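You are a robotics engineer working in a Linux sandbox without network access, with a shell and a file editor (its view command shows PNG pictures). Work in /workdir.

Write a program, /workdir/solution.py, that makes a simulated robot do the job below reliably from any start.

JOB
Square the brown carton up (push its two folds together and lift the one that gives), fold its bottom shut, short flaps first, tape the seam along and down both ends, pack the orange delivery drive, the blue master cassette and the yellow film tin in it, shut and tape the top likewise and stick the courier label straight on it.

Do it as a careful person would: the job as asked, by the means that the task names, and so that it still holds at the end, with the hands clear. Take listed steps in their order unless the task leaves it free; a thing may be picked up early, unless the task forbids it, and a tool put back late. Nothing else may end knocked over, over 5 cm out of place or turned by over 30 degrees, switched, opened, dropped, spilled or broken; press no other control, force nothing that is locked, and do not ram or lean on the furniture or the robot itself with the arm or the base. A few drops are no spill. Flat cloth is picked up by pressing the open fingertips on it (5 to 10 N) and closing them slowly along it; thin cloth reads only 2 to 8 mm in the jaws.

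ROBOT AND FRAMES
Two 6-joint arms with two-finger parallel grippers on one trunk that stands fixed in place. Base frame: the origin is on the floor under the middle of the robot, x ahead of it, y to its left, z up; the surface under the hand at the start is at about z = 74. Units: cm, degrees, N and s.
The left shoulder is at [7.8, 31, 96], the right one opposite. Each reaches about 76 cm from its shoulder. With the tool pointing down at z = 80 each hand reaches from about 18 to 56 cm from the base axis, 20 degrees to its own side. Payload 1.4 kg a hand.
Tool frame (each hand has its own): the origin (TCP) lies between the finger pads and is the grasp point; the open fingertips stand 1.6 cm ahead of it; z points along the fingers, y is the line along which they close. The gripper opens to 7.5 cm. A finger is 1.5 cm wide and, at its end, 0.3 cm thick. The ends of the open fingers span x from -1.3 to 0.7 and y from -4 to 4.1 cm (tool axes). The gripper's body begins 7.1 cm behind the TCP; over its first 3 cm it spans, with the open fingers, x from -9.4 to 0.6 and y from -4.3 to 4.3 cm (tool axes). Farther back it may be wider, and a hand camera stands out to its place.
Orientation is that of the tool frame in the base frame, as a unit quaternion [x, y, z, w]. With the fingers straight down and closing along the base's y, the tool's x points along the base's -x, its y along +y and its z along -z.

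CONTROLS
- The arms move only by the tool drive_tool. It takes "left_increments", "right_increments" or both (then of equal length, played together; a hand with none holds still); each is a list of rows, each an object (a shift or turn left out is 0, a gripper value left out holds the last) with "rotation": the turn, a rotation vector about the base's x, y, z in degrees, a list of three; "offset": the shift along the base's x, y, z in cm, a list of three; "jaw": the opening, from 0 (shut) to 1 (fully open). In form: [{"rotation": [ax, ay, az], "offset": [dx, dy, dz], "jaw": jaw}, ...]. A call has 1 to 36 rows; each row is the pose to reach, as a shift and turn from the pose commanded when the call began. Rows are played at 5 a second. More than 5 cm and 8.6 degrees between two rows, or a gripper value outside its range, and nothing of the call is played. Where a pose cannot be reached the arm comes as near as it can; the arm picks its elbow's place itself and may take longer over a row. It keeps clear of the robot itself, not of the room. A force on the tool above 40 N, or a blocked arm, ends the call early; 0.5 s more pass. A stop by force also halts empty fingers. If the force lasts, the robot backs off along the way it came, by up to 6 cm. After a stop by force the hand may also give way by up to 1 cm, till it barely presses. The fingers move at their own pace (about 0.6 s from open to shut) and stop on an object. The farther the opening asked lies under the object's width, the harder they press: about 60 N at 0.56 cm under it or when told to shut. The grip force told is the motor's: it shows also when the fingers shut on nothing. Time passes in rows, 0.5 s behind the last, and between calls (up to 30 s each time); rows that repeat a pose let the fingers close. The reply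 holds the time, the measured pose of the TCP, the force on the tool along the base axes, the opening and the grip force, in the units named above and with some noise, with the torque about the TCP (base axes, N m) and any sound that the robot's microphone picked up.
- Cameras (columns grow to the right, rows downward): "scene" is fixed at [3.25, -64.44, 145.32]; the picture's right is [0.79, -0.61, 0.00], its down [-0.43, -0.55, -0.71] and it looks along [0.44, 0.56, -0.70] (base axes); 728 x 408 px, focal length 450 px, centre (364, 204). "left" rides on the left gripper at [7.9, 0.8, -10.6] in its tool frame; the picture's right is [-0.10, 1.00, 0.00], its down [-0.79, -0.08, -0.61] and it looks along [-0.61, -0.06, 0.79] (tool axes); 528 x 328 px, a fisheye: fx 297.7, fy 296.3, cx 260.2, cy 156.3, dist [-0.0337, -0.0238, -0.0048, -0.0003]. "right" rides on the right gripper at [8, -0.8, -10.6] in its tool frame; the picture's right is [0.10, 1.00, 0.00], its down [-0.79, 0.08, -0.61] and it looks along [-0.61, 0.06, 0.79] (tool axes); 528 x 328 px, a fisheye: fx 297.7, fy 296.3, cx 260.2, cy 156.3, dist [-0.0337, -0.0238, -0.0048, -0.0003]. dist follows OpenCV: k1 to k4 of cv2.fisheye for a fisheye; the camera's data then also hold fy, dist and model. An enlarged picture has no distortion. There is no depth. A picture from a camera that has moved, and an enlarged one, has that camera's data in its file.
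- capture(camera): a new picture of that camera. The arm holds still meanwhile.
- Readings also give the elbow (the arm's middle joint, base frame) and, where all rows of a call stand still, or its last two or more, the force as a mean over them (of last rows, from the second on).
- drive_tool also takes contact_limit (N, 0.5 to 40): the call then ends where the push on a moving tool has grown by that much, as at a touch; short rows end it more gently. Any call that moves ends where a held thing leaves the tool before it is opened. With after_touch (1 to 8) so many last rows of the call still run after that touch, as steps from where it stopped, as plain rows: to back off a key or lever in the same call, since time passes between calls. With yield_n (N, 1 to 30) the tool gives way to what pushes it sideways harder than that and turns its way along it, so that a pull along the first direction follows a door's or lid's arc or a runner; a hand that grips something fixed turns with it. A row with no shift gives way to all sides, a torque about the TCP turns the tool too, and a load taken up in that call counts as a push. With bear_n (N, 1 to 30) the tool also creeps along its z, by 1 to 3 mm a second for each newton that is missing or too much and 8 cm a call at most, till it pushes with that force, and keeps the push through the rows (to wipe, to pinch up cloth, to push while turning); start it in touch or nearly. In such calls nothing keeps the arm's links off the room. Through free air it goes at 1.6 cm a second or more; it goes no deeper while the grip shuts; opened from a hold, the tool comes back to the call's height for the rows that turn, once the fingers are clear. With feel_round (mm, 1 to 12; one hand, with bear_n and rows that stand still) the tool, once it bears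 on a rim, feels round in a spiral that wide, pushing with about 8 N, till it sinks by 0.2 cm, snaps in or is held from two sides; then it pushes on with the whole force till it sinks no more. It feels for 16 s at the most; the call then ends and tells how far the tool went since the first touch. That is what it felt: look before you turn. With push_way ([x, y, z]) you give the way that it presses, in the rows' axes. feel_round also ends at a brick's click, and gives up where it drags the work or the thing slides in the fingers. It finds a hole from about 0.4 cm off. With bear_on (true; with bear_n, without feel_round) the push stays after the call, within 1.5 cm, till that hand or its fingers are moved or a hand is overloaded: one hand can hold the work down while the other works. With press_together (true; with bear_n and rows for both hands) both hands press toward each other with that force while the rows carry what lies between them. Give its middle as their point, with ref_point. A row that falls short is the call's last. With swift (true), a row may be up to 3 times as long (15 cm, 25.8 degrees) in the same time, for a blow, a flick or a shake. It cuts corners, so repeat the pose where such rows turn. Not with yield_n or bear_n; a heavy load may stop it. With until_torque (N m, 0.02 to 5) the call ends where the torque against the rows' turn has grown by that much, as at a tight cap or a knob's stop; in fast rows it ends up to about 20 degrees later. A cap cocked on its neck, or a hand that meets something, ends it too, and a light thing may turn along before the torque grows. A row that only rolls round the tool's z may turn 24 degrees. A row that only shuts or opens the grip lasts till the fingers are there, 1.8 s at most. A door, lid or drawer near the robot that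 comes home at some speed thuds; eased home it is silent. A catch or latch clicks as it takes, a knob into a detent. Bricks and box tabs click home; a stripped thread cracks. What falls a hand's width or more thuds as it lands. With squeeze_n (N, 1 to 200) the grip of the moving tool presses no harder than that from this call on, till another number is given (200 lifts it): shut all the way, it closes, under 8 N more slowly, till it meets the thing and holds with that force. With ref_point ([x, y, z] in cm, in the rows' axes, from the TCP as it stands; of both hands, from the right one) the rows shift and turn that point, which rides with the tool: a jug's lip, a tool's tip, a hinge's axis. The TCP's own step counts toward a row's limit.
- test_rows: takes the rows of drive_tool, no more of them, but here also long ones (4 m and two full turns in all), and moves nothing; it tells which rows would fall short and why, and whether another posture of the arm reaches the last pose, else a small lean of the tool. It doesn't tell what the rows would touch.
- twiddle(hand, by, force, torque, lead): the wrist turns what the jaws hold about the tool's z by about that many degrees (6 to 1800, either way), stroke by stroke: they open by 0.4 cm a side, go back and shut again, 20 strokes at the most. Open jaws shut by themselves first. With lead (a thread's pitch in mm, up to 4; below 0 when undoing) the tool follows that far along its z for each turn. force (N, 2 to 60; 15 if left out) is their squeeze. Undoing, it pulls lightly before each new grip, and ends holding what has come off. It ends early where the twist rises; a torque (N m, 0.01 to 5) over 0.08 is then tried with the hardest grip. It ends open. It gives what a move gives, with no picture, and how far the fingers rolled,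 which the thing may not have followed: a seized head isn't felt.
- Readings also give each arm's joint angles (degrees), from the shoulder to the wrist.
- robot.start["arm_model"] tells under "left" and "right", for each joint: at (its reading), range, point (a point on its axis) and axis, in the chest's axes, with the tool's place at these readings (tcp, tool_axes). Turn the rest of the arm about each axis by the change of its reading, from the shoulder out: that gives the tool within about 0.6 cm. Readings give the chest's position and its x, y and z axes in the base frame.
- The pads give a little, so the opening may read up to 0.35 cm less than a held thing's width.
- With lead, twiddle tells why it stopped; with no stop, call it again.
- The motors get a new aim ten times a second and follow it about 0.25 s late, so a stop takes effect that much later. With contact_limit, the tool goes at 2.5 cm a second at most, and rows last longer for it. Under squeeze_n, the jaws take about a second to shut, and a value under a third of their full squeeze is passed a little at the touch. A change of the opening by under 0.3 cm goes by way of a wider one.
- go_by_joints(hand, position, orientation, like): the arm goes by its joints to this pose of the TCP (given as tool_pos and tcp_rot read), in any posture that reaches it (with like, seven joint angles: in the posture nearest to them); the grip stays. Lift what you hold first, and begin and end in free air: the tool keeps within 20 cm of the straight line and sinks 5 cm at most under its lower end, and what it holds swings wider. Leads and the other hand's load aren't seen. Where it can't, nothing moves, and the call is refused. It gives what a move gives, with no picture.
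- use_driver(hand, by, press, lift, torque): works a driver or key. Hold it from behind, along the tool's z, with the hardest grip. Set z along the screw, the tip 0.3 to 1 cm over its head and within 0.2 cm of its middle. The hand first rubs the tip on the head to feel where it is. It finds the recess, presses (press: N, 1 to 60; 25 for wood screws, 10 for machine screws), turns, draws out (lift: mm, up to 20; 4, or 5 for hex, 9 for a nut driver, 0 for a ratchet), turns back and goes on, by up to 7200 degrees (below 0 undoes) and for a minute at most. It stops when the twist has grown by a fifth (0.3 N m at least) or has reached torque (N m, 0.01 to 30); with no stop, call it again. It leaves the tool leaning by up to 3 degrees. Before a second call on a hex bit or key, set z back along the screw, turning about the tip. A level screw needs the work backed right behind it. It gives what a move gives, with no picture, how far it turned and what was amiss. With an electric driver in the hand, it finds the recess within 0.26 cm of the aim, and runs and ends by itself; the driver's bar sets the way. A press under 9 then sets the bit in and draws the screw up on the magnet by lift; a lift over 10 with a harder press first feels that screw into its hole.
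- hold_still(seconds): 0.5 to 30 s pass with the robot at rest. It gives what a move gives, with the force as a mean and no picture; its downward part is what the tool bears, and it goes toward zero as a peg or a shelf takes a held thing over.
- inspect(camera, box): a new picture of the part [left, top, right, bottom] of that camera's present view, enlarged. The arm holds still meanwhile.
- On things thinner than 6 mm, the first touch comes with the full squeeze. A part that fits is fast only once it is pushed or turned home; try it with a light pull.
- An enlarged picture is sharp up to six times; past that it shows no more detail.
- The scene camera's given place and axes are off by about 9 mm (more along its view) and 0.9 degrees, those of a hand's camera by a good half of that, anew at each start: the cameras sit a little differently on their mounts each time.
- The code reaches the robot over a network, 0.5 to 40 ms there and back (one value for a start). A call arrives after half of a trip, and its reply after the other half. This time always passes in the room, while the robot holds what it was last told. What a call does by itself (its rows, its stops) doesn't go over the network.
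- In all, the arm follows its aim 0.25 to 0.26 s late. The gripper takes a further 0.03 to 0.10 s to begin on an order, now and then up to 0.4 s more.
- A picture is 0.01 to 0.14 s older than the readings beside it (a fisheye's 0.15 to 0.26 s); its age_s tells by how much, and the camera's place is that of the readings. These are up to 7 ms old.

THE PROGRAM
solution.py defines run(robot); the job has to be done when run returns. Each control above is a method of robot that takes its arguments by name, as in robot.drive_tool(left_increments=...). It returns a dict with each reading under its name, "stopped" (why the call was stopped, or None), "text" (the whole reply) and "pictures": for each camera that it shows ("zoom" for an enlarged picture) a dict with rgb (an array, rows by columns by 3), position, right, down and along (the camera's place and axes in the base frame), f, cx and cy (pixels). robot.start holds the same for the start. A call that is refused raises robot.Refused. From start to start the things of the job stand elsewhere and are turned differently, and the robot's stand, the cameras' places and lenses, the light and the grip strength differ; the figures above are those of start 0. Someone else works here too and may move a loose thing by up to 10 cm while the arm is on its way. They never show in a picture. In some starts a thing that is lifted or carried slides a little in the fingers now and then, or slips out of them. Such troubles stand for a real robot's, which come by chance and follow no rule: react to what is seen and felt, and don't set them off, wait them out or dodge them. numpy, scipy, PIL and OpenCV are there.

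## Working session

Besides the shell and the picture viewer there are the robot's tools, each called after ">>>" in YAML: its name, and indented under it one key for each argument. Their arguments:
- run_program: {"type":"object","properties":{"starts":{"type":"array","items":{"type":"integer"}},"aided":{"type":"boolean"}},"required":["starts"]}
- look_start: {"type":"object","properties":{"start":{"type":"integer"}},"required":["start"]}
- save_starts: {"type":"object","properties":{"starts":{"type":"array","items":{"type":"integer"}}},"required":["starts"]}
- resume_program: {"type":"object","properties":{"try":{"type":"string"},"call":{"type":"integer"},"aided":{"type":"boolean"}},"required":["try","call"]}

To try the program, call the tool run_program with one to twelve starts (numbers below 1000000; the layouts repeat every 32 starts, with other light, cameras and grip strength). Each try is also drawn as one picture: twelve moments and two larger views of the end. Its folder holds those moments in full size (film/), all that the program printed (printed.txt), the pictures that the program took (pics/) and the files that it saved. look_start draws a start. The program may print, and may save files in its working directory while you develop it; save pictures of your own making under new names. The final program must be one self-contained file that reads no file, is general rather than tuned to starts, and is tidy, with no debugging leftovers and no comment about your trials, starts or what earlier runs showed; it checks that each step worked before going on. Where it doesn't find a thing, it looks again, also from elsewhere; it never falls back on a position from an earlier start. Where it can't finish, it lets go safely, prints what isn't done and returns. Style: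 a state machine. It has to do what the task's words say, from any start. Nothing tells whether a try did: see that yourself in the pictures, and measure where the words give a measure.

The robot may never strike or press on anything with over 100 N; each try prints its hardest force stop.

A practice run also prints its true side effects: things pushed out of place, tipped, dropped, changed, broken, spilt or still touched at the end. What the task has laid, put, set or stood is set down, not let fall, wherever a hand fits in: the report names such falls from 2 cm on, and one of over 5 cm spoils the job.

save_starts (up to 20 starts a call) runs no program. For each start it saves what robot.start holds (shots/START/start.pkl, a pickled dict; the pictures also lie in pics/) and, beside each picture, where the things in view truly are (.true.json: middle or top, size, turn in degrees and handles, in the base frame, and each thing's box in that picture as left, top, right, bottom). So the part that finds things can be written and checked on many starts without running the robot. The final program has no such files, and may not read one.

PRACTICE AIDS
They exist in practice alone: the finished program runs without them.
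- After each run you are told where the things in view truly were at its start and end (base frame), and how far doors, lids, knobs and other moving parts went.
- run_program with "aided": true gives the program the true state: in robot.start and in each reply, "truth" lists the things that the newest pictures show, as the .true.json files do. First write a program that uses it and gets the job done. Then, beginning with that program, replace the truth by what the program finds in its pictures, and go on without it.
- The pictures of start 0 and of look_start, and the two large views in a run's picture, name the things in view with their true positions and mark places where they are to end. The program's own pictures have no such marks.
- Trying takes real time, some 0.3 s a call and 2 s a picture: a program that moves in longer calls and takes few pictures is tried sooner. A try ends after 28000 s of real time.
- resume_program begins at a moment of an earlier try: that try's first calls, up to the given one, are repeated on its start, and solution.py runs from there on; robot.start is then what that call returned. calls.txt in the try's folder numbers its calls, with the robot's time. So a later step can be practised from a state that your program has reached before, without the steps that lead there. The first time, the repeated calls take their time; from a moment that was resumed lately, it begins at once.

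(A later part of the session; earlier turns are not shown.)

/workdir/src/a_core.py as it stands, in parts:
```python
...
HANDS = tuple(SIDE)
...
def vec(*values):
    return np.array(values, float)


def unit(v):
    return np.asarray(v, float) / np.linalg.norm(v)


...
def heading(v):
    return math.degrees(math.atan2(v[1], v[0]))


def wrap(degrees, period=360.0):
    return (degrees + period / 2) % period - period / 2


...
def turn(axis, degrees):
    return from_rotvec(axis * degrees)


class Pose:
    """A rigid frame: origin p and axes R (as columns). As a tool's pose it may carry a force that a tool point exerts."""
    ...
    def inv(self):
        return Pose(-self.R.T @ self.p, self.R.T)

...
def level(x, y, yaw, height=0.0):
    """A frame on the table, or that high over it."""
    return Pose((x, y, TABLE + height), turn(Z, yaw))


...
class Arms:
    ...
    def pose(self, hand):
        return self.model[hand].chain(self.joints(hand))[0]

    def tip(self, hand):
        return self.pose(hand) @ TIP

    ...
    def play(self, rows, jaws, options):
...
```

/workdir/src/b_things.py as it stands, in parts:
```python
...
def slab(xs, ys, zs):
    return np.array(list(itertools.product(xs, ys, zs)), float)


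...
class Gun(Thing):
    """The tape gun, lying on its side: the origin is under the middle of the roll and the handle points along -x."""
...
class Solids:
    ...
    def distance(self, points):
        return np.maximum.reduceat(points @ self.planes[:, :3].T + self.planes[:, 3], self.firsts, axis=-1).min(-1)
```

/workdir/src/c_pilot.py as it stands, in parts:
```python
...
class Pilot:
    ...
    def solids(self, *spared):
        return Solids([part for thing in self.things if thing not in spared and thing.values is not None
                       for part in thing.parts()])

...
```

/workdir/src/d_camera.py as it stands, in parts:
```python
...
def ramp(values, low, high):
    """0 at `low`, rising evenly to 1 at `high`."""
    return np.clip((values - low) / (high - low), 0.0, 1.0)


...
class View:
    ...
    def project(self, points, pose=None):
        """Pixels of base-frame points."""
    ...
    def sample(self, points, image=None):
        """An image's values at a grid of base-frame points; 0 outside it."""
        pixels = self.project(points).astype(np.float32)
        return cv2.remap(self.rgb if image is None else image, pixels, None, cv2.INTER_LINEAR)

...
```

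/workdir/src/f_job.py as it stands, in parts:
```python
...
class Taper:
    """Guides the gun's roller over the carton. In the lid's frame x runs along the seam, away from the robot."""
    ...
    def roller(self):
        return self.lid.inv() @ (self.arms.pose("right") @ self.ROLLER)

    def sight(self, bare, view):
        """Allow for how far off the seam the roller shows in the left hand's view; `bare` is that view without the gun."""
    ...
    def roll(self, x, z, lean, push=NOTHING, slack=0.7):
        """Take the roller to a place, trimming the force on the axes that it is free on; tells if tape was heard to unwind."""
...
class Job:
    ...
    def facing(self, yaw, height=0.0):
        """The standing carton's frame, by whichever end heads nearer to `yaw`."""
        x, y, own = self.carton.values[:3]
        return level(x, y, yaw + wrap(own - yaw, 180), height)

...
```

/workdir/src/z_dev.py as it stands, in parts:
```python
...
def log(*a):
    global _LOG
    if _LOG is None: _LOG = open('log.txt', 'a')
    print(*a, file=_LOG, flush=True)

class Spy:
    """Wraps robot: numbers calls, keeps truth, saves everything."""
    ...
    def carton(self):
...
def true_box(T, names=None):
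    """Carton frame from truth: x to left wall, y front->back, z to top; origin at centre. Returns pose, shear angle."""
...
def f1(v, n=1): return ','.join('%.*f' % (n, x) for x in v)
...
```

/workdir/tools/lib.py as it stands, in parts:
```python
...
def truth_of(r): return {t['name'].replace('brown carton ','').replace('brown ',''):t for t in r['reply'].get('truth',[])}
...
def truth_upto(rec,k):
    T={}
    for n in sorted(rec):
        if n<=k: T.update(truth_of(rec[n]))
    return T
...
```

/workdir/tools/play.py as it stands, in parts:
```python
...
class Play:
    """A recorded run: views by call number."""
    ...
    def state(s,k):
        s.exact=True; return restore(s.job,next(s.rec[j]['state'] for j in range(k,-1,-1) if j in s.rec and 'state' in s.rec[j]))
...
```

```bash
cd /workdir; cut -c1-200 runs/079_start42/log.txt | sed -n 1,72p
```

```text
  #50 see tin NO 0.15 err 0.1,0.1,-0.0
  #55 see tin NO 0.20 err 0.1,0.2,-0.0
#63 t66 == survey  box 44.7,-22.2,74.6 y20 r0 p90 th2
  ROOM -5.7 turn_gun.plan {'yaw': 1.0, 'nearer': 0, 'aside': -44.0}
#76 t79 == turn_gun  box 44.7,-22.2,74.6 y20 r0 p90 th2
#76 t79 == plan  box 44.7,-22.2,74.6 y20 r0 p90 th2
  front 29 flat 40,-7 tape 44,-5 -28 pack 38,3 60
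  #92 see tin  0.47 err 0.2,0.1,-0.0
#125 t136 == clear  box 44.7,-22.2,74.6 y20 r0 p90 th2
#152 t166 == lay_out R[-5.8,17.6,-16.3] F-0,4,-1 w7.5|  box 40.5,-14.6,74.6 y2 r0 p90 th2
#171 t200 == square_up L[11.4,13.2,-7.2] F0,-1,0 w7.5| R[-9.5,17.2,-11.6] F-1,0,0 w7.5|  box 39.8,-14.0,79.4 y-0 r-0 p90 th50
#185 t231 == stand_up L[15.6,9.8,8.3] F0,-0,-0 w7.5| R[-5.4,10.2,5.0] F-0,-0,0 w7.5|  box 38.6,-8.4,85.4 y4 r0 p180 th84 bot 36/43/-1/-1 top 0/0/1/0
#198 t251 == short_flaps L[14.4,10.4,8.2] F0,-0,0 w7.5| R[-6.6,11.4,4.9] F-0,0,1 w7.5|  box 38.6,-8.4,85.4 y3 r-0 p-180 th87 bot 104/105/-1/-1
#220 t289 == long_flaps L[-5.3,0.6,-0.4] F-0,0,-21 w3.6| R[-0.8,-10.1,5.6] F-0,-1,1 w0.0|  box 44.4,-5.0,85.4 y-113 r-0 p-180 th87 bot 94/95/90/90
#223 t292 == turn_gun L[-5.3,0.6,-0.4] F-0,0,-21 w3.6|  box 44.5,-5.0,85.4 y-114 r0 p180 th87 bot 94/95/90/90
#230 t303 == take_gun L[-5.3,0.5,-0.4] F0,0,-21 w3.6|  true 31.5,-29.0,-5.2 a90|  box 44.4,-5.0,85.4 y-113 r-0 p-180 th87 bot 94/95/90/90
  #236 sight shift 0.3 roller 8.7,0.1,3.3
#236 t313    L[-5.4,0.5,-0.4] F-0,0,-21 w3.6| R[8.7,-0.3,3.4] F-0.1,0.0,-0.9 w2.2|  true 8.5,0.2,3.4 a9|  box 44.4,-5.0,85.4 y-114 r0 p-180 th87 bot 94/95/90/90
  #244 on the far end .x..x
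  #256 on the flaps ..x.
!! #256 tape: the tape did not take on the flaps
#256 t332    L[-5.3,0.5,-0.4] F0,0,-21 w3.6| R[3.4,-0.0,1.0] F-0.7,-0.3,-5.4 w2.2|  true 3.8,0.3,1.3 a10|  box 44.4,-5.0,85.4 y-114 r0 p180 th87 bot 94/95/90/90
  #261 heard: snap
#281 t376 == long_flaps L[-6.6,1.1,-0.6] F2,0,-23 w3.6| R[-0.1,-9.5,5.7] F-0,-2,1 w0.0|  box 44.2,-5.2,85.4 y-113 r-0 p180 th87 bot 93/94/90/90 top 0/0/0/1
#284 t379 == turn_gun L[-6.6,1.1,-0.6] F2,0,-23 w3.6|  box 44.2,-5.3,85.4 y-113 r-0 p180 th87 bot 92/94/90/90 top 0/0/0/1
#291 t390 == take_gun L[-6.6,1.1,-0.6] F2,0,-23 w3.6|  true 32.4,-30.2,-13.1 a91|  box 44.2,-5.3,85.4 y-113 r-0 p180 th87 bot 92/94/90/90 top 0/0/0/1
  #294 stopped: stopped in row 1 (right hand): the held thing left the tool; the commanded pose is now the measured one
!! #294 tape: stopped in row 1 (right hand): the held thing left the tool; the commanded pose is now the measured one
#294 t393    L[-5.7,0.9,0.5] F0,-0,-0 w3.6|  true 32.1,-30.2,-13.1 a91|  box 44.4,-5.4,85.4 y-113 r-0 p180 th87 bot 92/94/90/90 top 0/0/0/1
#319 t429 == long_flaps L[-7.0,1.6,-0.9] F2,0,-23 w3.6| R[-0.0,-9.3,5.7] F0,-1,1 w0.0|  box 44.0,-6.0,85.4 y-112 r-0 p-180 th87 bot 92/94/90/90 top 0/0/0/3
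#322 t432 == turn_gun L[-7.0,1.6,-0.9] F2,0,-23 w3.6|  box 44.0,-6.0,85.4 y-112 r-0 p-180 th87 bot 92/94/90/90 top 0/0/0/4
#329 t444 == take_gun L[-7.0,1.6,-1.0] F2,0,-23 w3.6|  true 31.7,-29.6,-5.0 a91|  box 44.0,-6.0,85.4 y-112 r-0 p180 th87 bot 92/94/90/90 top 0/0/0/4
  #335 sight shift -0.5 roller 8.7,0.7,3.1
#335 t454    L[-7.0,1.6,-0.9] F2,0,-23 w3.6| R[8.8,0.9,3.1] F-0.3,0.0,-0.6 w2.2|  true 8.7,1.3,2.4 a9|  box 44.0,-6.1,85.4 y-112 r-0 p-180 th87 bot 91/94/90/90 top 0/0/-1/4
  #347 on the far end ..x.x
  #360 on the flaps .xx.
  #370 along the seam x.xxxxxx
  #389 heard: snap
  #390 on the near end x.x..x..
#391 t515 == tape L[-0.4,5.4,2.8] F2,-0,2 w0.0| R[-16.5,0.9,-4.0] F-0.6,-1.2,1.1 w2.2|  true -16.0,1.0,-5.0 a33|  box 44.0,-6.1,85.4 y-112 r-0 p-180 th87 bot 91/91/90/90 top 0/0/-1/4?
  #392 LACK 12 put_back right
#398 t532 == lay_gun_down  box 44.0,-6.1,85.4 y-112 r0 p180 th87 bot 91?/91/90/90? top 0/0/-1/1
  #411 contrast 75 77 74 73 81 77 77 63 52 45 42 40 42 41 40 30 32 34 36
  #411 contrast -- -- -- --
  #411 contrast 121 113 110 106
#414 t552 == check_tape L[-0.8,3.6,6.0] F0,0,2 w0.0| R[10.6,-9.7,9.0] F-1,-0,1 w7.5|  box 44.0,-6.1,85.4 y-112 r-0 p-180 th87 bot 91/91/90/90 top 0/0/-1/1
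#429 t581 == turn_over L[-0.6,3.7,9.4] F1,0,2 w0.0| R[-11.5,-11.0,10.5] F0,0,1 w7.5|  box 43.2,-5.6,79.0 y81 r0 p0 th87 bot 91/91/90/90 top 0/0/1/1
#472 t635 == pack L[4.3,-0.8,8.6] F-3,3,3 w6.7|  box 38.6,2.2,79.0 y-213 r-0 p-0 th87 bot 91?/90/90/90? top 0/0/0/-1
#482 t644 == look_inside L[2.4,14.5,12.6] F-1,-1,5 w7.5| R[-16.1,3.2,10.8] F1,-0,-1 w7.5|  box 38.6,2.2,79.0 y-213 r-0 p0 th87 bot 90?/90?/90?/90? top 0/0/0/-1
#499 t670 == pack L[-5.0,-0.9,8.7] F4,2,2 w6.5|  box 37.9,2.5,79.0 y-215 r0 p0 th87 bot 90?/90?/90?/90? top 0/0/0/-1
#509 t679 == look_inside L[1.8,14.7,12.4] F-0,-0,6 w7.5| R[-16.0,2.4,10.5] F-0,0,2 w7.5|  box 37.9,2.5,79.0 y-215 r0 p0 th87 bot 90?/90?/90?/90? top 0/0/0/-1
#526 t708 == pack L[3.2,-0.5,8.7] F-4,3,3 w6.3|  box 37.2,2.8,79.0 y-217 r-0 p0 th87 bot 90?/90?/90?/90? top 0/0/-1/-1
#536 t717 == look_inside L[1.4,14.9,12.5] F-1,-1,6 w7.5| R[-16.3,1.7,10.6] F-0,-0,1 w7.5|  box 37.2,2.8,79.0 y-217 r-0 p0 th87 bot 90?/90?/90?/90? top 0/0/-1/-1
   ['-2.9,1.0,-3.3 t4', '6.2,0.7,-3.2 t0', '-1.7,0.4,-1.5 t4']
#546 t730 == spread_flaps L[1.1,15.5,12.3] F-0,-0,8 w7.5| R[-16.2,2.1,10.6] F-0,-0,1 w7.5|  box 37.2,2.8,79.0 y-217 r-0 p0 th87 bot 90?/90?/90?/90? top 0/0/-2/-1
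#560 t753 == short_flaps L[0.5,15.7,12.6] F-0,-1,6 w7.5| R[-16.9,1.8,10.7] F-0,0,1 w7.5|  box 37.6,3.2,79.0 y-218 r-0 p-0 th87 bot 90?/89/90?/90? top 90/92/-2/-1
#582 t789 == long_flaps L[-6.3,1.3,-0.8] F1,-1,-22 w3.6| R[0.2,-9.7,5.8] F0,-2,2 w0.0|  box 43.6,-4.1,79.0 y64 r-0 p-0 th87 bot 89/89/90/90? top 90/92/88/90
#585 t792 == turn_gun L[-6.3,1.4,-0.8] F1,-1,-22 w3.6|  box 43.6,-4.1,79.0 y64 r-0 p-0 th87 bot 89/89/90/90 top 90/92/88/90
#592 t804 == take_gun L[-6.3,1.4,-0.8] F1,-1,-22 w3.6|  true 35.5,-28.8,1.7 a91|  box 43.6,-4.1,79.0 y64 r-0 p0 th87 bot 89/89/90/90 top 90/92/88/90
  #598 sight shift -1.6 roller 8.8,1.8,3.2
#598 t814    L[-6.3,1.4,-0.8] F1,-1,-22 w3.6| R[9.0,0.5,3.3] F-0.3,0.0,-0.6 w2.2|  true 9.0,0.4,2.5 a9|  box 43.6,-4.1,79.0 y64 r0 p0 th87 bot 89?/89?/90?/90 top 90/92/88/90
  #608 on the far end ...x.
!! #608 tape: the tape did not take on the far end
#608 t824    L[-6.3,1.4,-0.8] F1,-1,-22 w3.6| R[10.5,-0.9,-0.3] F-6.6,-1.9,1.7 w2.2|  true 11.6,-1.1,-1.1 a5|  box 43.6,-4.1,79.0 y64 r0 p0 th87 bot 89?/89?/90?/90 top 90/92/88/90
  #615 heard: snap
  ROOM -1.4 carry.plan {'hand': 'left', 'pitch': 35, 'tilt': 50}
  ROOM -0.7 carry.plan {'hand': 'right', 'pitch': 15, 'tilt': 50}
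  #636 right hand out of reach, approached as far as the arm can: row 16 (row 16: the arm would meet the robot's body; short by 3.0 cm and 0.0 degrees)
  #637 right hand out of reach, approached as far as the arm can: row 1 (row 1: the arm would meet the robot's body; short by 1.0 cm and 3.0 degrees)
!! #638 long_flaps: a pose was out of reach
#638 t870    L[-0.5,10.4,-4.7] F4,-4,-3 w0.0| R[-0.0,-9.6,-3.2] F0,-0,0 w0.0|  box 39.4,-6.1,79.0 y43 r-0 p0 th87 bot 89?/89?/90?/90? top 89/89/51/43
  #651 LACK 8 park right
```

```bash
cd /workdir; for s in 12 13 15 16 17 18 21 39 42; do echo "-- $s"; grep -B6 -A1 -m1 -E '== turn_over|turn_over:' runs/079_start$s/log.txt | grep -v contrast | cut -c1-200; grep front runs/079_start$s/log.txt; done
```

```text
-- 12
#432 t593 == check_tape L[-2.3,3.8,4.9] F1,-0,3 w0.0| R[8.2,-9.9,8.8] F-1,-1,1 w7.5|  box 44.0,-6.2,85.4 y-117 r-0 p-180 th89 bot 91/91/90/90 top 0/0/-1/1
  #433 LACK 3 carry left
  #444 see carton  0.54 err -0.5,0.3,-89.7,-2.8
  #451 see carton  0.41 err -1.4,0.4,88.5,8.2
  ROOM -0.5 feel.plan {'pitch': 35}
#454 t631 == turn_over L[-8.4,-9.4,3.0] F-2,-1,-1 w0.0| R[-14.5,12.5,14.8] F-1,0,1 w7.5|  box 54.9,-9.4,84.3 y10 r-88 p-86 th89 bot 90?/90?/90?/90 top 1/1/1/1
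  #458 stopped: stopped in row 1 (right hand): the force on the tool passed its limit at 40 N (the readings are from after the stop); the commanded pose is now the measured one
  front 34 flat 44,-3 tape 44,-5 -28 pack 43,8 60
-- 13
#425 t568 == check_tape L[-1.9,2.9,5.5] F1,1,3 w0.0| R[8.4,-10.5,8.9] F-1,-0,0 w7.5|  box 42.3,-4.6,85.4 y66 r0 p180 th87 bot 90/90/90/90 top 0/0/1/-1
  #437 see carton  0.60 err -0.8,0.1,-89.9,-2.9
  #444 see carton  0.44 err -0.5,0.2,87.5,5.2
#447 t605 == turn_over L[7.9,8.8,2.1] F2,1,-2 w0.0| R[11.0,-15.6,16.1] F0,1,0 w7.5|  box 54.1,-7.5,84.3 y-174 r87 p90 th87 bot 90?/89?/90?/90? top 1/1/1/1
  #497 the left forearm leant on something, up to 10 N
  front 28 flat 44,1 tape 44,-5 -28 pack 38,3 60
-- 15
  #267 LACK 14 put_back right
#273 t364 == lay_gun_down  box 44.2,-5.4,85.4 y65 r0 p-180 th87 bot 96/97/90/90 top 0/0/1/0
#290 t387 == check_tape L[0.2,2.8,7.0] F-1,0,1 w0.0| R[11.4,-10.2,9.2] F-0,0,-0 w7.5|  box 44.2,-5.4,85.4 y65 r0 p180 th87 bot 96/97/90/90 top 0/0/1/0
#305 t418 == turn_over L[0.3,2.9,9.6] F-1,1,2 w0.0| R[-14.5,-9.0,10.6] F1,0,-0 w7.5|  box 44.9,-5.6,79.0 y-90 r-0 p-0 th87 bot 95?/96/90/90 top 0/1/1/1
#336 t468 == pack L[3.7,-1.3,9.7] F-0,0,1 w6.7|  box 38.3,2.7,79.0 y-31 r0 p0 th87 bot 90/96?/90/90 top 0/1/0/0
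  front 28 flat 44,1 tape 44,-5 -28 pack 38,3 60
-- 16
#500 t609 == check_tape L[0.6,3.5,7.0] F0,1,1 w0.0| R[8.6,-9.0,9.4] F3,1,-1 w7.5|  box 43.7,-4.9,85.4 y61 r0 p180 th87 bot 90/90/90/90 top -1/0/1/0
  #512 see carton NO 0.30 err -0.1,0.1,81.7,-3.2
  #519 see carton NO 0.29 err -0.4,-0.4,77.4,-6.7
  #526 see carton  0.47 err 0.2,1.1,89.3,3.4
  ROOM -4.0 feel.plan {'pitch': 35}
!! #529 turn_over: the carton did not swing round
#529 t654    L[9.7,4.4,0.0] F0,0,-0 w0.0|  box 54.4,-5.6,84.3 y-189 r87 p90 th87 bot 89/89/90/90 top -1/1?/1/1
  front 16 flat 44,-3 tape 44,-5 -28 pack 38,3 60
-- 17
  #256 LACK 12 put_back right
#261 t345 == lay_gun_down  box 44.1,-4.7,85.4 y63 r-0 p-180 th87 bot 90/90/90/90 top 0/0/1/0
#277 t365 == check_tape L[0.1,2.4,6.9] F-0,0,1 w0.0| R[8.8,-10.7,8.8] F-1,-0,1 w7.5|  box 44.2,-4.7,85.4 y63 r0 p180 th87 bot 90/90/90/90 top 0/0/1/0
#292 t395 == turn_over L[0.2,2.6,11.1] F1,-0,-2 w0.0| R[-15.1,-9.6,10.6] F0,-0,-0 w7.5|  box 45.1,-4.6,79.0 y-89 r-0 p-0 th87 bot 90?/90/90/90 top 0/1/1/1
#335 t453 == pack L[3.3,-1.2,9.6] F-0,0,1 w6.7|  box 40.9,6.2,79.0 y-31 r0 p0 th87 bot 90/90?/90/90 top 0/1/1/0
  front 34 flat 42,-5 tape 44,-5 -28 pack 40,8 60
-- 18
  #279 LACK 13 put_back right
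#285 t387 == lay_gun_down  box 44.5,-4.8,85.4 y62 r-0 p-180 th87 bot 94/95?/90/90 top 0/0/1?/0
#301 t407 == check_tape L[0.3,3.1,7.1] F-0,0,0 w0.0| R[11.9,-10.4,9.1] F-1,0,0 w7.5|  box 44.4,-4.8,85.4 y62 r0 p180 th87 bot 94/95/90/90 top 0/0/1/0
#316 t437 == turn_over L[0.4,2.7,11.0] F1,-0,-1 w0.0| R[-13.2,-11.5,10.6] F0,-0,-0 w7.5|  box 45.3,-5.0,79.0 y-100 r-0 p-0 th87 bot 94/95/90?/90 top 0/1/1/1
#347 t486 == pack L[3.6,-1.2,9.5] F-0,0,1 w6.7|  box 38.2,3.5,79.0 y-31 r-0 p0 th87 bot 93?/95?/90?/90 top 0/1/0/1
  front 28 flat 44,-3 tape 44,-5 -28 pack 38,3 60
-- 21
  #251 LACK 9 put_back right
#257 t355 == lay_gun_down  box 43.2,-5.3,85.4 y-117 r0 p180 th90 bot 90?/90/90/90 top -1/0/0/1
#273 t375 == check_tape L[0.3,3.4,7.1] F-0,0,0 w0.0| R[11.6,-9.9,9.0] F-1,-0,0 w7.5|  box 43.2,-5.3,85.4 y-117 r-0 p-180 th90 bot 90/90/90/90 top -1?/0/0/1
#288 t405 == turn_over L[0.7,2.9,11.0] F0,0,-1 w0.0| R[-14.7,-8.8,10.3] F-0,-0,1 w7.5|  box 44.4,-5.2,79.0 y-269 r0 p0 th90 bot 90/90/90/90 top 1/0/1/1
#319 t452 == pack L[3.8,-1.4,9.5] F0,-0,1 w6.7|  box 38.6,2.2,79.0 y-211 r-0 p-0 th90 bot 90?/90/90/90? top 1/0/0/0
  front 24 flat 44,1 tape 44,-5 -28 pack 38,3 60
-- 39
  #253 LACK 12 put_back right
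#258 t346 == lay_gun_down  box 44.6,-5.2,85.4 y63 r-0 p-180 th87 bot 94/95/90/90 top -1?/0/1/0
#274 t366 == check_tape L[-0.1,3.3,6.7] F-1,0,1 w0.0| R[11.4,-9.7,9.2] F-0,-0,-0 w7.5|  box 44.6,-5.2,85.4 y63 r0 p180 th87 bot 94/95/90/90 top -1/0/1/0
#289 t398 == turn_over L[0.3,3.3,10.1] F-0,0,1 w0.0| R[-15.0,-8.8,10.4] F-0,-0,1 w7.5|  box 45.7,-5.1,79.0 y-89 r-0 p-0 th87 bot 93?/95/90/90 top -1/1/1/2
#332 t454 == pack L[4.0,-1.0,9.4] F-0,0,2 w6.7|  box 38.7,2.3,79.0 y-31 r0 p0 th87 bot 93?/94?/90?/90 top -1/1/0/2
  front 16 flat 44,-1 tape 44,-5 -28 pack 38,3 60
-- 42
  #392 LACK 12 put_back right
#398 t532 == lay_gun_down  box 44.0,-6.1,85.4 y-112 r0 p180 th87 bot 91?/91/90/90? top 0/0/-1/1
#414 t552 == check_tape L[-0.8,3.6,6.0] F0,0,2 w0.0| R[10.6,-9.7,9.0] F-1,-0,1 w7.5|  box 44.0,-6.1,85.4 y-112 r-0 p-180 th87 bot 91/91/90/90 top 0/0/-1/1
#429 t581 == turn_over L[-0.6,3.7,9.4] F1,0,2 w0.0| R[-11.5,-11.0,10.5] F0,0,1 w7.5|  box 43.2,-5.6,79.0 y81 r0 p0 th87 bot 91/91/90/90 top 0/0/1/1
#472 t635 == pack L[4.3,-0.8,8.6] F-3,3,3 w6.7|  box 38.6,2.2,79.0 y-213 r-0 p-0 th87 bot 91?/90/90/90? top 0/0/0/-1
  front 29 flat 40,-7 tape 44,-5 -28 pack 38,3 60
```

```bash
cd /workdir; cat > tmp/t1.py <<'E'
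exec(open('/workdir/tools/play.py').read())
for run,st,k in ((79,12,432),(79,13,425),(79,16,500),(79,15,290),(79,17,277),(79,18,301),(79,21,273),(79,39,274),(79,42,414)):
    P=Play(run,st); P.state(k); J=P.job; print('--',st,'est',f1(J.carton.values),'feeder',f1(J.feeder.values))
    begin, swept = J.facing(0), slab(range(0, 19, 2), (-8, 0, 8), [5]); others=J.pilot.solids(J.carton)
    print([round(others.distance(level(*begin.p[:2], yaw) @ swept).min(),1) for yaw in (0,-10,-20,-30)])
    for j in range(k+1,k+8):
        r=P.rec[j]
        if r['name']!='drive_tool': continue
        P.A.reading=r['reply']; y=r['reply']; P.n=j; P.T=truth_upto(P.rec,j); P.fresh=set(truth_of(r))
        if len([h for h in HANDS if h+'_increments' in r['args']])==2:
            print('#%d n%d'%(j,max(len(r['args'].get(h+'_increments',[])) for h in HANDS)),*['%s %s z%s F%s'%(h[0],f1(P.A.tip(h)-74*Z),f1(P.A.pose(h).R[:,2],2),f1(y[h+'_force'],0)) for h in HANDS],Spy.carton(P)[:45],y.get('heard') or '')
E
python3 tmp/t1.py
```

```text
-- 12 est 44.1,-5.6,-27.6,91.1 feeder 69.9,10.4,5.4
[np.float64(4.4), np.float64(5.8), np.float64(7.4), np.float64(9.3)]
#436 n20 l 40.5,1.5,12.2 z0.04,-0.83,-0.56 F-1,1,-1 r 41.3,-11.9,13.7 z0.11,0.87,-0.48 F0,-0,-1 box 49.7,-5.9,89.6 y-105 r-52 p168 th89 bot 9 
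#437 n19 l 44.8,5.8,10.5 z0.06,-0.81,-0.59 F-1,-1,-0 r 45.6,-15.8,12.4 z0.13,0.86,-0.50 F-2,2,-0 box 53.9,-5.2,84.3 y-2 r-88 p-92 th89 bot 91? 
-- 13 est 42.4,-4.8,-23.7,93.2 feeder 64.1,26.7,0.6
[np.float64(17.7), np.float64(18.1), np.float64(18.1), np.float64(16.6)]
#429 n19 l 37.4,2.6,12.3 z0.02,-0.87,-0.48 F1,-1,-1 r 40.9,-10.6,13.7 z0.11,0.87,-0.48 F1,-2,-2 box 48.1,-4.3,89.8 y77 r50 p-171 th87 bot 90/ 
#430 n19 l 41.5,6.6,10.9 z0.04,-0.86,-0.50 F0,0,0 r 45.0,-14.7,12.5 z0.12,0.86,-0.50 F-2,1,0 box 53.3,-3.7,84.3 y-180 r87 p90 th87 bot 90/ 
-- 16 est 44.7,-4.5,150.9,93.1 feeder 66.1,15.6,-6.1
[np.float64(6.7), np.float64(9.1), np.float64(10.2), np.float64(10.8)]
#504 n20 l 43.4,2.1,13.0 z0.28,-0.87,-0.41 F0,4,-2 r 42.2,-10.7,13.8 z0.10,0.89,-0.45 F-2,-5,-0 box 44.3,-4.5,95.0 y-270 r2 p179 th87 bot 90/ 
#505 n19 l 47.3,5.3,12.0 z0.27,-0.87,-0.41 F1,-1,-0 r 46.2,-14.0,13.1 z0.10,0.89,-0.45 F-0,1,0 box 54.6,-5.8,84.3 y-189 r87 p90 th87 bot 90/ 
-- 15 est 44.6,-5.6,-25.6,92.6 feeder 64.5,22.0,-10.5
[np.float64(13.9), np.float64(16.9), np.float64(17.1), np.float64(14.7)]
#294 n20 l 42.5,0.4,13.8 z0.13,-0.83,-0.54 F-0,0,-1 r 40.8,-11.5,14.4 z0.11,0.87,-0.47 F2,-2,-1 box 49.3,-5.9,85.6 y-72 r81 p-21 th87 bot 96/ 
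#295 n19 l 46.9,4.0,12.2 z0.15,-0.82,-0.55 F1,0,-0 r 45.0,-15.2,13.1 z0.13,0.87,-0.48 F0,-0,1 box 44.9,-5.5,79.0 y-90 r0 p0 th87 bot 95/96/ 
-- 17 est 44.3,-5.1,-27.4,92.8 feeder 57.7,10.2,-2.4
[np.float64(1.4), np.float64(3.2), np.float64(4.3), np.float64(4.9)]
#281 n20 l 41.4,1.6,14.1 z0.44,-0.78,-0.45 F0,1,-1 r 42.4,-11.8,13.8 z0.12,0.87,-0.48 F4,-3,-3 box 49.3,-4.3,85.0 y-102 r78 p14 th87 bot 90/ 
#282 n19 l 45.8,5.3,12.6 z0.45,-0.77,-0.46 F3,-1,-1 r 46.6,-15.6,12.8 z0.13,0.86,-0.49 F2,-0,-1 box 45.1,-4.6,79.0 y-89 r0 p0 th87 bot 90/90/ 
-- 18 est 44.7,-5.0,-28.4,93.2 feeder 63.6,6.3,-15.4
[np.float64(-1.9), np.float64(0.6), np.float64(3.1), np.float64(4.5)]
#305 n19 l 43.0,1.9,14.4 z0.11,-0.82,-0.57 F-2,3,0 r 40.3,-11.8,14.1 z0.27,0.83,-0.48 F4,-3,-2 box 49.4,-5.7,85.2 y-110 r76 p9 th87 bot 94/9 
#306 n19 l 47.9,4.9,12.8 z0.13,-0.80,-0.58 F-2,-1,-1 r 43.6,-16.1,12.7 z0.27,0.83,-0.49 F-3,2,1 box 45.3,-5.0,79.0 y-100 r-0 p0 th87 bot 94/9 
-- 21 est 43.7,-5.0,153.5,89.7 feeder 59.2,19.8,-5.9
[np.float64(10.7), np.float64(12.6), np.float64(12.8), np.float64(13.2)]
#277 n20 l 41.5,1.2,13.9 z0.15,-0.78,-0.61 F1,3,-2 r 40.0,-11.4,14.0 z0.12,0.87,-0.48 F2,-3,-1 box 49.0,-5.4,85.0 y86 r-78 p-3 th90 bot 90/9 
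#278 n19 l 45.8,5.1,12.2 z0.16,-0.76,-0.63 F-0,0,0 r 44.2,-15.1,13.0 z0.13,0.87,-0.48 F-1,1,0 box 44.4,-5.2,79.0 y-269 r0 p0 th90 bot 90/90 
-- 39 est 44.7,-4.9,-26.3,92.7 feeder 59.5,22.6,4.1
[np.float64(12.9), np.float64(13.0), np.float64(13.4), np.float64(14.0)]
#278 n20 l 42.0,1.2,13.9 z0.13,-0.83,-0.54 F0,2,-1 r 41.4,-11.2,14.5 z0.12,0.87,-0.48 F2,-2,-0 box 50.0,-5.0,85.4 y-89 r78 p0 th87 bot 93/95 
#279 n19 l 46.2,5.1,12.1 z0.14,-0.82,-0.55 F2,-0,-1 r 45.5,-14.9,13.3 z0.13,0.86,-0.49 F-1,0,-0 box 45.7,-5.1,79.0 y-89 r0 p0 th87 bot 93/95/ 
-- 42 est 44.3,-5.8,157.7,92.8 feeder 56.3,7.9,-2.7
[np.float64(-0.3), np.float64(1.6), np.float64(2.7), np.float64(3.2)]
#418 n19 l 42.3,1.4,13.8 z0.25,-0.84,-0.48 F-0,1,-1 r 39.8,-11.9,15.3 z0.27,0.83,-0.48 F-1,-0,-2 box 49.5,-6.4,85.2 y80 r-82 p-3 th87 bot 91/9 
#419 n18 l 47.7,4.7,11.4 z0.28,-0.83,-0.49 F-0,-0,-0 r 43.2,-16.4,13.0 z0.28,0.82,-0.49 F2,0,-2 box 43.3,-5.7,79.0 y81 r-0 p-0 th87 bot 91?/9 
```

```bash
cd /workdir
grep -A1 "sight shift" runs/079_*/log.txt runs/076_*/log.txt runs/074_*/log.txt | grep -v '^--' | paste - - | sed -E 's/runs\/([0-9]+)_start([0-9]+).log.txt: +(#[0-9]+) sight (shift [^ ]+ roller [^\t]+).*R(\[[^]]*\]).*true ([^ ]+) .*/\1 \2 \3 \4 R\5 true \6/' | cut -c1-120
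cat > tmp/s2.py <<'E'
exec(open('/workdir/tools/play.py').read())
ims=[]
for run,st,k in ((79,42,598),(79,17,462),(79,15,213)):
    P=Play(run,st); P.state(k); J=P.job
    ks=[j for j in P.shots if j<=k][-2:]
    bare,view=P.view(ks[0]),P.view(ks[1])
    lid=J.facing(0,J.carton.lid); t=Taper(P.A,lid)
    ys,(x,y,z)=np.arange(-70,71)/10,t.roller()
    def across(view,image,xs,zs): return view.sample(lid @ slab(xs, zs, ys).reshape(-1, len(ys), 3)[..., (0, 2, 1)], image.astype(np.float32))
    light = np.log(across(bare, bare.light * bare.seen, range(1, 6), [0]).mean(0) + 0.01)
    dip = (np.minimum(np.roll(light, 4), np.roll(light, -4)) - light) * (np.abs(ys) < 2.5)
    changed = ramp(np.abs(np.log((view.smooth + 9) / (bare.smooth + 9))).max(-1), 0.2, 0.4)
    tape = np.minimum(changed, ramp(view.strength, 0.3, 0.5))
    band = across(view, (2 * tape - 1) * view.seen, [x - 1.2], z - np.linspace(0.4, 1.8, 6)).mean(0)
    match = np.convolve(band, np.ones(49) / 49, "same"); middle = ys[match > match.max() - 0.01].mean()
    print(st,'seam',ys[dip.argmax()],dip.max(),'middle',middle,match.max(),'read',x,y,z)
    im=view.rgb[:,:,::-1].copy()
    for p,c in ((vec(x-1.2,middle-2.45,z-1.1),(0,255,0)),(vec(x-1.2,middle+2.45,z-1.1),(0,255,0)),(vec(3,ys[dip.argmax()],0),(255,0,0)),(vec(3,0,0),(0,0,255))):
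        cv2.circle(im,tuple(int(v) for v in view.project(lid@p)),3,c,-1)
    ims.append(im)
cv2.imwrite('tmp/o.png',np.hstack(ims))
E
python3 tmp/s2.py
```

```text
079 12 #252 shift -0.6 roller 8.5,1.1,2.9 R[9.0,1.3,3.0] true 8.6,1.9,2.8
079 12 #360 shift 0.2 roller 8.2,0.2,2.8 R[8.5,0.9,2.9] true 8.3,0.5,2.7
079 13 #252 shift 0.1 roller 8.5,0.1,3.2 R[9.0,0.4,3.2] true 8.5,1.3,2.9
079 13 #351 shift 0.1 roller 8.6,0.1,3.2 R[8.7,0.3,3.3] true 8.2,1.2,2.8
079 15 #213 shift -0.3 roller 8.6,0.4,3.2 R[8.9,0.2,3.2] true 8.6,0.7,2.8
079 15 #462 shift -0.2 roller 8.5,0.2,2.9 R[8.9,-0.0,3.1] true 8.6,0.6,2.7
079 16 #391 shift -2.3 roller 7.0,2.8,3.7 R[7.5,1.0,3.7] true 7.0,2.8,3.6
079 17 #201 shift 0.4 roller 8.6,-0.0,3.4 R[8.8,-0.2,3.5] true 8.6,0.4,3.0
079 17 #462 shift 0.8 roller 8.6,-0.8,3.3 R[8.5,-2.0,3.4] true 8.5,-0.7,2.8
079 18 #227 shift 0.2 roller 8.7,0.1,3.2 R[9.2,0.3,3.3] true 8.4,0.6,3.1
079 18 #484 shift -0.9 roller 8.7,1.2,3.4 R[9.0,0.1,3.5] true 8.0,1.6,3.2
079 21 #201 shift -0.0 roller 8.9,0.4,3.3 R[9.2,0.7,3.3] true 8.7,0.7,2.9
079 21 #444 shift 0.3 roller 8.7,0.2,3.2 R[9.0,0.7,3.3] true 8.5,0.6,3.0
079 39 #201 shift -0.4 roller 8.8,0.6,3.3 R[8.8,0.2,3.4] true 8.9,0.7,3.0
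079 39 #501 shift 0.6 roller 8.7,-0.4,3.1 R[8.6,-0.6,3.3] true 8.9,-0.1,2.9
079 42 #236 shift 0.3 roller 8.7,0.1,3.3 R[8.7,-0.3,3.4] true 8.5,0.2,3.4
079 42 #335 shift -0.5 roller 8.7,0.7,3.1 R[8.8,0.9,3.1] true 8.7,1.3,2.4
079 42 #598 shift -1.6 roller 8.8,1.8,3.2 R[9.0,0.5,3.3] true 9.0,0.4,2.5
076 32 #244 shift -0.2 roller 8.8,0.5,3.3 R[9.4,0.4,3.3] true 8.5,0.8,3.0
076 32 #532 shift -0.1 roller 8.8,0.5,3.6 R[9.3,0.6,3.7] true 8.4,1.0,3.1
076 33 #201 shift -1.2 roller 8.6,1.5,3.2 R[9.2,0.8,3.3] true 9.5,1.6,2.6
076 33 #448 shift -0.8 roller 8.5,0.9,3.0 R[9.2,0.4,3.1] true 9.4,1.2,2.5
076 36 #306 shift 0.5 roller 8.7,-0.3,3.3 R[8.8,-0.6,3.4] true 8.4,-0.0,3.0
076 36 #593 shift -0.2 roller 8.8,0.2,3.9 R[9.1,-0.4,4.0] true 8.9,0.7,3.6
076 37 #235 shift -0.3 roller 8.6,0.6,3.3 R[8.8,0.1,3.3] true 8.3,1.0,3.1
076 37 #477 shift -0.5 roller 8.7,0.8,3.2 R[8.9,0.1,3.3] true 8.6,1.1,3.0
076 38 #226 shift 0.2 roller 8.7,0.1,3.3 R[8.5,-0.1,3.4] true 8.6,0.4,3.1
076 38 #335 shift -0.5 roller 8.8,0.8,3.6 R[8.9,0.5,3.6] true 8.8,1.2,3.3
076 38 #579 shift -0.3 roller 8.8,0.8,3.4 R[8.8,0.5,3.5] true 8.7,1.1,3.3
076 39 #272 shift -1.7 roller 8.6,1.8,3.1 R[8.7,0.1,3.2] true 8.9,1.8,2.9
076 39 #533 shift -0.9 roller 8.8,1.0,3.7 R[8.8,0.3,3.8] true 9.1,1.1,3.4
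076 40 #305 shift -0.6 roller 8.7,1.0,3.7 R[9.0,0.5,3.7] true 8.8,1.5,3.3
076 40 #562 shift 0.1 roller 9.0,0.3,3.8 R[8.7,0.2,3.9] true 8.5,1.0,3.5
076 41 #209 shift 0.2 roller 8.7,0.1,3.2 R[8.9,0.6,3.2] true 8.8,0.7,2.9
076 41 #451 shift 0.4 roller 8.9,-0.1,3.4 R[9.0,0.4,3.5] true 8.6,0.7,3.2
076 43 #209 shift 0.1 roller 8.7,0.1,3.3 R[8.6,-0.3,3.3] true 8.6,0.7,3.1
076 43 #450 shift 0.0 roller 8.7,0.2,3.3 R[8.5,-0.2,3.4] true 8.4,0.6,3.2
076 66 #309 shift 0.0 roller 9.0,0.1,3.3 R[8.9,-0.3,3.4] true 8.6,0.4,2.8
076 66 #562 shift 0.2 roller 8.8,-0.1,3.1 R[9.0,0.1,3.2] true 8.9,0.2,2.6
076 67 #275 shift 0.3 roller 8.6,0.3,3.8 R[9.1,1.4,3.9] true 8.7,0.8,3.5
076 67 #521 shift 0.2 roller 8.6,0.4,3.7 R[9.0,1.4,3.8] true 8.6,1.1,3.5
074 33 #187 shift -0.0 roller 8.8,0.1,3.3 R[9.4,0.6,3.4] true 9.4,0.5,2.7
074 33 #421 shift -0.3 roller 8.6,0.6,3.1 R[10.8,1.7,3.2] true 10.8,1.8,2.5
074 34 #264 shift -0.2 roller 8.8,0.4,3.4 R[8.9,0.3,3.4] true 8.6,0.7,3.1
074 34 #509 shift -0.5 roller 8.8,0.7,3.6 R[8.9,0.3,3.7] true 8.7,1.0,3.2
074 35 #250 shift 0.5 roller 8.8,-0.2,3.2 R[8.8,0.9,3.3] true 8.9,0.5,2.9
074 35 #493 shift 0.3 roller 8.6,-0.1,3.2 R[8.9,0.9,3.3] true 8.8,0.3,2.9
074 37 #199 shift -0.6 roller 8.7,0.7,3.3 R[9.0,0.3,3.4] true 8.6,1.2,3.1
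074 43 #292 shift -1.1 roller 8.8,1.3,3.6 R[8.6,1.0,3.7] true 8.7,2.1,2.4
42 seam 0.4 0.04004927 middle 1.95 0.49329588417800097 read 7.682311801707662 -0.16593890970833236 3.611999196715516
17 seam 1.4 0.085676335 middle 0.6999999999999998 0.6647519622834361 read 8.960868409902972 0.2707422821901595 3.3735427161681457
15 seam -0.3 0.1973365 middle 0.25 0.949610226863653 read 6.99548657067627 0.2173829215460259 3.3142649820680674
```

View /workdir/tmp/o.png

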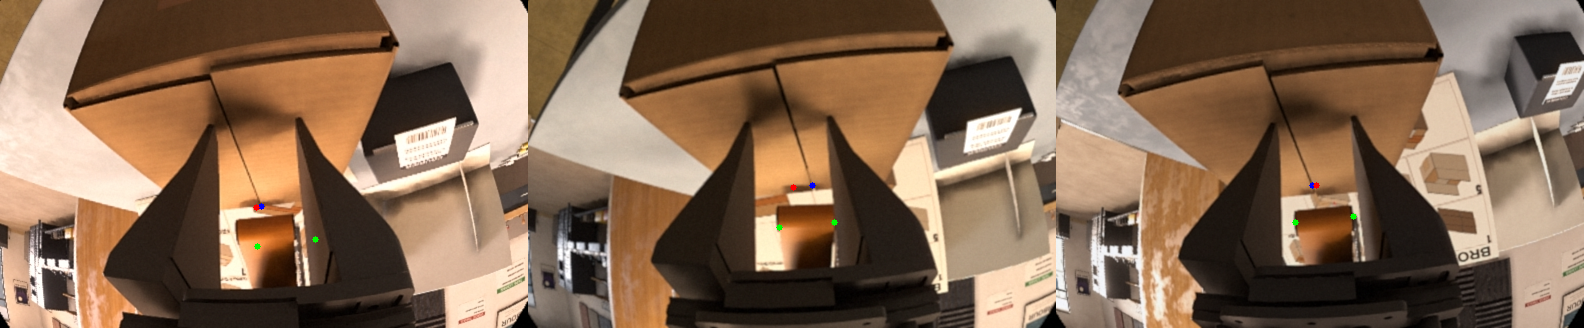

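```bash
cd /workdir; cat > tmp/s3.py <<'E'
exec(open('/workdir/tools/play.py').read())
import glob,pickle
D=[]
for f in sorted(glob.glob('runs/07[469]_*/log.txt')):
    run,st=map(int,re.findall(r'(\d+)_start(\d+)',f)[0]); txt=open(f).read()
    found=re.findall(r'#(\d+) sight shift.*\n.*true ([^ ]+) ',txt)
    if not found: continue
    P=Play(run,st)
    for k,tr in found:
        k=int(k); P.state(k); J=P.job
        ks=[j for j in P.shots if j<=k][-2:]
        try: bare,view=P.view(ks[0]),P.view(ks[1])
        except Exception as e: print(run,st,e); continue
        lid=J.facing(0,J.carton.lid); t=Taper(P.A,lid)
        ys,(x,y,z)=np.arange(-70,71)/10,t.roller()
        def across(view,image,xs,zs): return view.sample(lid @ slab(xs, zs, ys).reshape(-1, len(ys), 3)[..., (0, 2, 1)], image.astype(np.float32))
        changed = ramp(np.abs(np.log((view.smooth + 9) / (bare.smooth + 9))).max(-1), 0.2, 0.4)
        zs=z - np.linspace(0.4, 1.8, 6)
        T=truth_upto(P.rec,ks[1]); g=T['red tape gun']; c=np.array(g['centre']); E=P.A.pose('right')@Gun.TAPING_HOLD.inv()
        B,_=true_box(T,set(truth_of(P.rec[ks[1]]))); B=Pose(B.p+4.98*Z,turn(Z,wrap(heading(B.R[:,0])+28,180)-28))
        R=Rotation.align_vectors([unit(c-g['handles'][0])],[E.R@unit(vec(9.35,1.75,0))])[0].as_matrix()@E.R
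        D.append(dict(key=(run,st,k),y=y,light=across(bare, bare.light * bare.seen, range(-3, 8), [0]),ch=across(view,changed,[x-1.2],zs),st=across(view,ramp(view.strength,.3,.5),[x-1.2],zs),seen=across(view,view.seen,[x-1.2],zs),
          troller=(lid.inv()@(c+R@vec(14.1,-5,0)))[1],tseam=[(lid.inv()@(B@vec(xx,0,0)))[1] for xx in (-10,3,10)]))
pickle.dump(D,open('tmp/sight.pkl','wb'))
E
python3 tmp/s3.py; cat > tmp/s4.py <<'E'
import pickle,numpy as np
D=pickle.load(open('tmp/sight.pkl','rb')); ys=np.arange(-70,71)/10
for d in D:
    out=[]
    for v in (2*np.minimum(d['ch'],d['st'])-1, d['st']*(1+d['ch'])-1, d['st']*(.7+1.3*d['ch'])-1):
        m=np.convolve((v*d['seen']).mean(0),np.ones(49)/49,'same'); mid=ys[m>m.max()-.01].mean(); out.append('%.1f(%.2f)'%(mid-d['troller'],m.max()))
    L=np.log(d['light'][4:9].mean(0)+.01); dip=(np.minimum(np.roll(L,4),np.roll(L,-4))-L)*(abs(ys)<2.5)
    print(d['key'],*out,'read %.1f'%(d['y']-d['troller']),'seam %.1f(%.2f)'%(ys[dip.argmax()],dip.max()),np.round(d['tseam'],1))
E
python3 tmp/s4.py
```

```text
(74, 33, 187) 0.2(1.00) 0.2(1.00) 0.2(1.00) read 0.3 seam 0.1(0.28) [-0.8 -0.5 -0.4]
(74, 33, 421) 0.2(0.71) 0.2(0.71) 0.2(0.71) read 0.1 seam 2.1(0.00) [-4.1 -2.4 -1.4]
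(74, 34, 264) -0.6(1.00) -0.6(1.00) -0.6(1.00) read 0.2 seam -0.4(0.26) [-0.5 -0.2 -0.1]
(74, 34, 509) -0.4(0.95) -0.5(0.97) -0.5(0.96) read -0.2 seam -0.2(0.09) [-0.  -0.1 -0.1]
(74, 35, 250) 0.5(0.93) 0.5(0.93) 0.5(0.93) read -0.6 seam 0.5(0.27) [-1.1 -0.7 -0.5]
(74, 35, 493) 0.8(0.96) 0.8(0.97) 0.8(0.97) read -0.5 seam 0.5(0.12) [-0.9 -0.7 -0.6]
(74, 37, 199) -0.5(0.82) -0.5(0.82) -0.5(0.82) read -0.9 seam -0.4(0.14) [-0.7 -0.4 -0.2]
(74, 43, 292) -1.2(0.96) -1.2(0.96) -1.2(0.96) read 0.1 seam -1.3(0.09) [ 0.2 -0.5 -1. ]
(76, 32, 244) 0.0(0.85) 0.0(0.85) 0.0(0.85) read -0.9 seam 0.0(0.18) [-0.5 -0.3 -0.2]
(76, 32, 532) 0.0(0.85) 0.0(0.86) 0.0(0.86) read -0.9 seam 0.1(0.08) [-0.2 -0.2 -0.2]
(76, 33, 201) 0.4(0.75) 0.4(0.75) 0.4(0.75) read -0.6 seam 0.0(0.30) [-1.  -0.7 -0.5]
(76, 33, 448) 0.4(0.84) 0.4(0.84) 0.4(0.84) read -0.6 seam 0.4(0.29) [-0.5 -0.3 -0.3]
(76, 36, 306) -0.7(0.87) -0.7(0.87) -0.7(0.87) read -0.5 seam 0.3(0.16) [0.2 0.6 0.8]
(76, 36, 593) -0.8(0.73) -0.8(0.73) -0.8(0.73) read -0.9 seam 0.1(0.07) [0.4 0.5 0.5]
(76, 37, 235) -0.5(0.74) -0.5(0.74) -0.5(0.74) read -0.9 seam 0.0(0.12) [-0.4  0.   0.3]
(76, 37, 477) -0.6(0.72) -0.6(0.78) -0.6(0.76) read -0.9 seam -0.2(0.08) [-0.   0.1  0.1]
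(76, 38, 226) -0.0(0.81) -0.0(0.82) -0.0(0.82) read -0.9 seam 0.5(0.22) [-0.5  0.1  0.5]
(76, 38, 335) -0.0(0.77) -0.0(0.77) -0.0(0.77) read -1.1 seam -0.6(0.02) [-0.4 -0.3 -0.2]
(76, 38, 579) 0.1(0.80) 0.1(0.80) 0.1(0.80) read -1.0 seam 0.2(0.14) [-0.3 -0.2 -0.1]
(76, 39, 272) -0.1(0.61) -0.1(0.61) -0.1(0.61) read -1.9 seam -0.1(0.16) [-0.7 -0.2  0. ]
(76, 39, 533) -0.1(0.83) -0.1(0.83) -0.1(0.83) read -0.9 seam -0.3(0.15) [-0.3 -0.3 -0.3]
(76, 40, 305) -0.9(0.85) -0.9(0.85) -0.9(0.85) read -0.8 seam -0.5(0.17) [-0.2 -0.1 -0.1]
(76, 40, 562) -1.0(0.95) -1.0(0.95) -1.0(0.95) read -0.5 seam -0.2(0.10) [0.  0.1 0.2]
(76, 41, 209) -0.3(0.84) -0.3(0.84) -0.3(0.84) read -0.4 seam -0.1(0.14) [-0.5 -0.4 -0.3]
(76, 41, 451) -0.4(0.73) -0.4(0.78) -0.4(0.76) read -0.6 seam 0.2(0.14) [-0.1 -0.1 -0.1]
(76, 43, 209) -1.4(0.98) -1.4(0.98) -1.4(0.98) read 0.1 seam -0.2(0.11) [0.4 0.5 0.6]
(76, 43, 450) -1.3(1.00) -1.3(1.00) -1.3(1.00) read 0.2 seam -0.5(0.09) [0.5 0.5 0.5]
(76, 66, 309) -0.6(1.00) -0.6(1.00) -0.6(1.00) read 0.1 seam 0.0(0.20) [-0.4  0.1  0.4]
(76, 66, 562) -0.3(1.00) -0.3(1.00) -0.3(1.00) read 0.5 seam -0.1(0.13) [-0. -0. -0.]
(76, 67, 275) 0.7(0.92) 0.7(0.93) 0.7(0.93) read -0.6 seam 0.4(0.21) [-1.1 -0.9 -0.7]
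(76, 67, 521) 0.8(0.88) 0.8(0.89) 0.8(0.89) read -0.9 seam 0.5(0.13) [-0.9 -0.9 -0.9]
(79, 12, 252) 0.0(0.83) 0.0(0.83) 0.0(0.83) read -0.6 seam -0.5(0.03) [-1.6 -1.1 -0.8]
(79, 12, 360) 0.1(0.96) 0.1(0.96) 0.1(0.96) read 0.4 seam -0.7(0.02) [-0.5 -0.5 -0.5]
(79, 13, 252) -0.9(0.96) -0.9(0.96) -0.9(0.96) read 0.2 seam -0.8(0.07) [-1.  -0.5 -0.2]
(79, 13, 351) -1.0(0.87) -1.0(0.87) -1.0(0.87) read 0.1 seam 1.4(0.02) [-0.  -0.1 -0.1]
(79, 15, 213) -0.3(0.95) -0.3(0.95) -0.3(0.95) read -0.3 seam -0.3(0.20) [-0.5 -0.2 -0.1]
(79, 15, 462) -0.5(0.95) -0.5(0.95) -0.5(0.95) read -0.5 seam -0.1(0.12) [-0.2 -0.   0.1]
(79, 16, 391) 0.5(0.41) 0.5(0.41) 0.5(0.41) read -1.7 seam 0.5(0.00) [-0.2 -0.5 -0.6]
(79, 17, 201) -0.9(0.94) -0.9(0.94) -0.9(0.94) read -0.3 seam 0.0(0.13) [-0.2  0.3  0.6]
(79, 17, 462) -0.7(0.67) -0.7(0.75) -0.7(0.72) read -1.1 seam 1.4(0.09) [0.5 1.6 2.2]
(79, 18, 227) -0.7(0.95) -0.7(0.95) -0.7(0.95) read -1.1 seam -0.3(0.25) [-0.2 -0.1 -0. ]
(79, 18, 484) -0.7(0.78) -0.7(0.78) -0.7(0.78) read -2.3 seam -0.2(0.14) [0.2 0.2 0.1]
(79, 21, 201) 0.2(0.86) 0.2(0.86) 0.2(0.86) read -0.2 seam -0.1(0.10) [-0.7 -0.5 -0.4]
(79, 21, 444) 0.1(0.84) 0.1(0.86) 0.1(0.85) read -0.1 seam 0.1(0.07) [-0.4 -0.3 -0.2]
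(79, 39, 201) -0.1(0.85) -0.1(0.85) -0.1(0.85) read -0.6 seam -0.1(0.15) [-0.7 -0.2  0. ]
(79, 39, 501) -0.1(0.87) -0.1(0.87) -0.1(0.87) read -0.5 seam 0.7(0.13) [0.  0.6 0.9]
(79, 42, 236) 0.0(0.73) 0.0(0.75) 0.0(0.74) read -0.9 seam 0.7(0.09) [-0.6  0.3  0.7]
(79, 42, 335) 0.3(0.73) 0.3(0.76) 0.3(0.75) read -0.7 seam -0.8(0.02) [-0.9 -0.7 -0.7]
(79, 42, 598) 1.8(0.49) 1.2(0.57) 1.4(0.54) read -0.3 seam 0.4(0.04) [-0.3 -0.3 -0.2]
```

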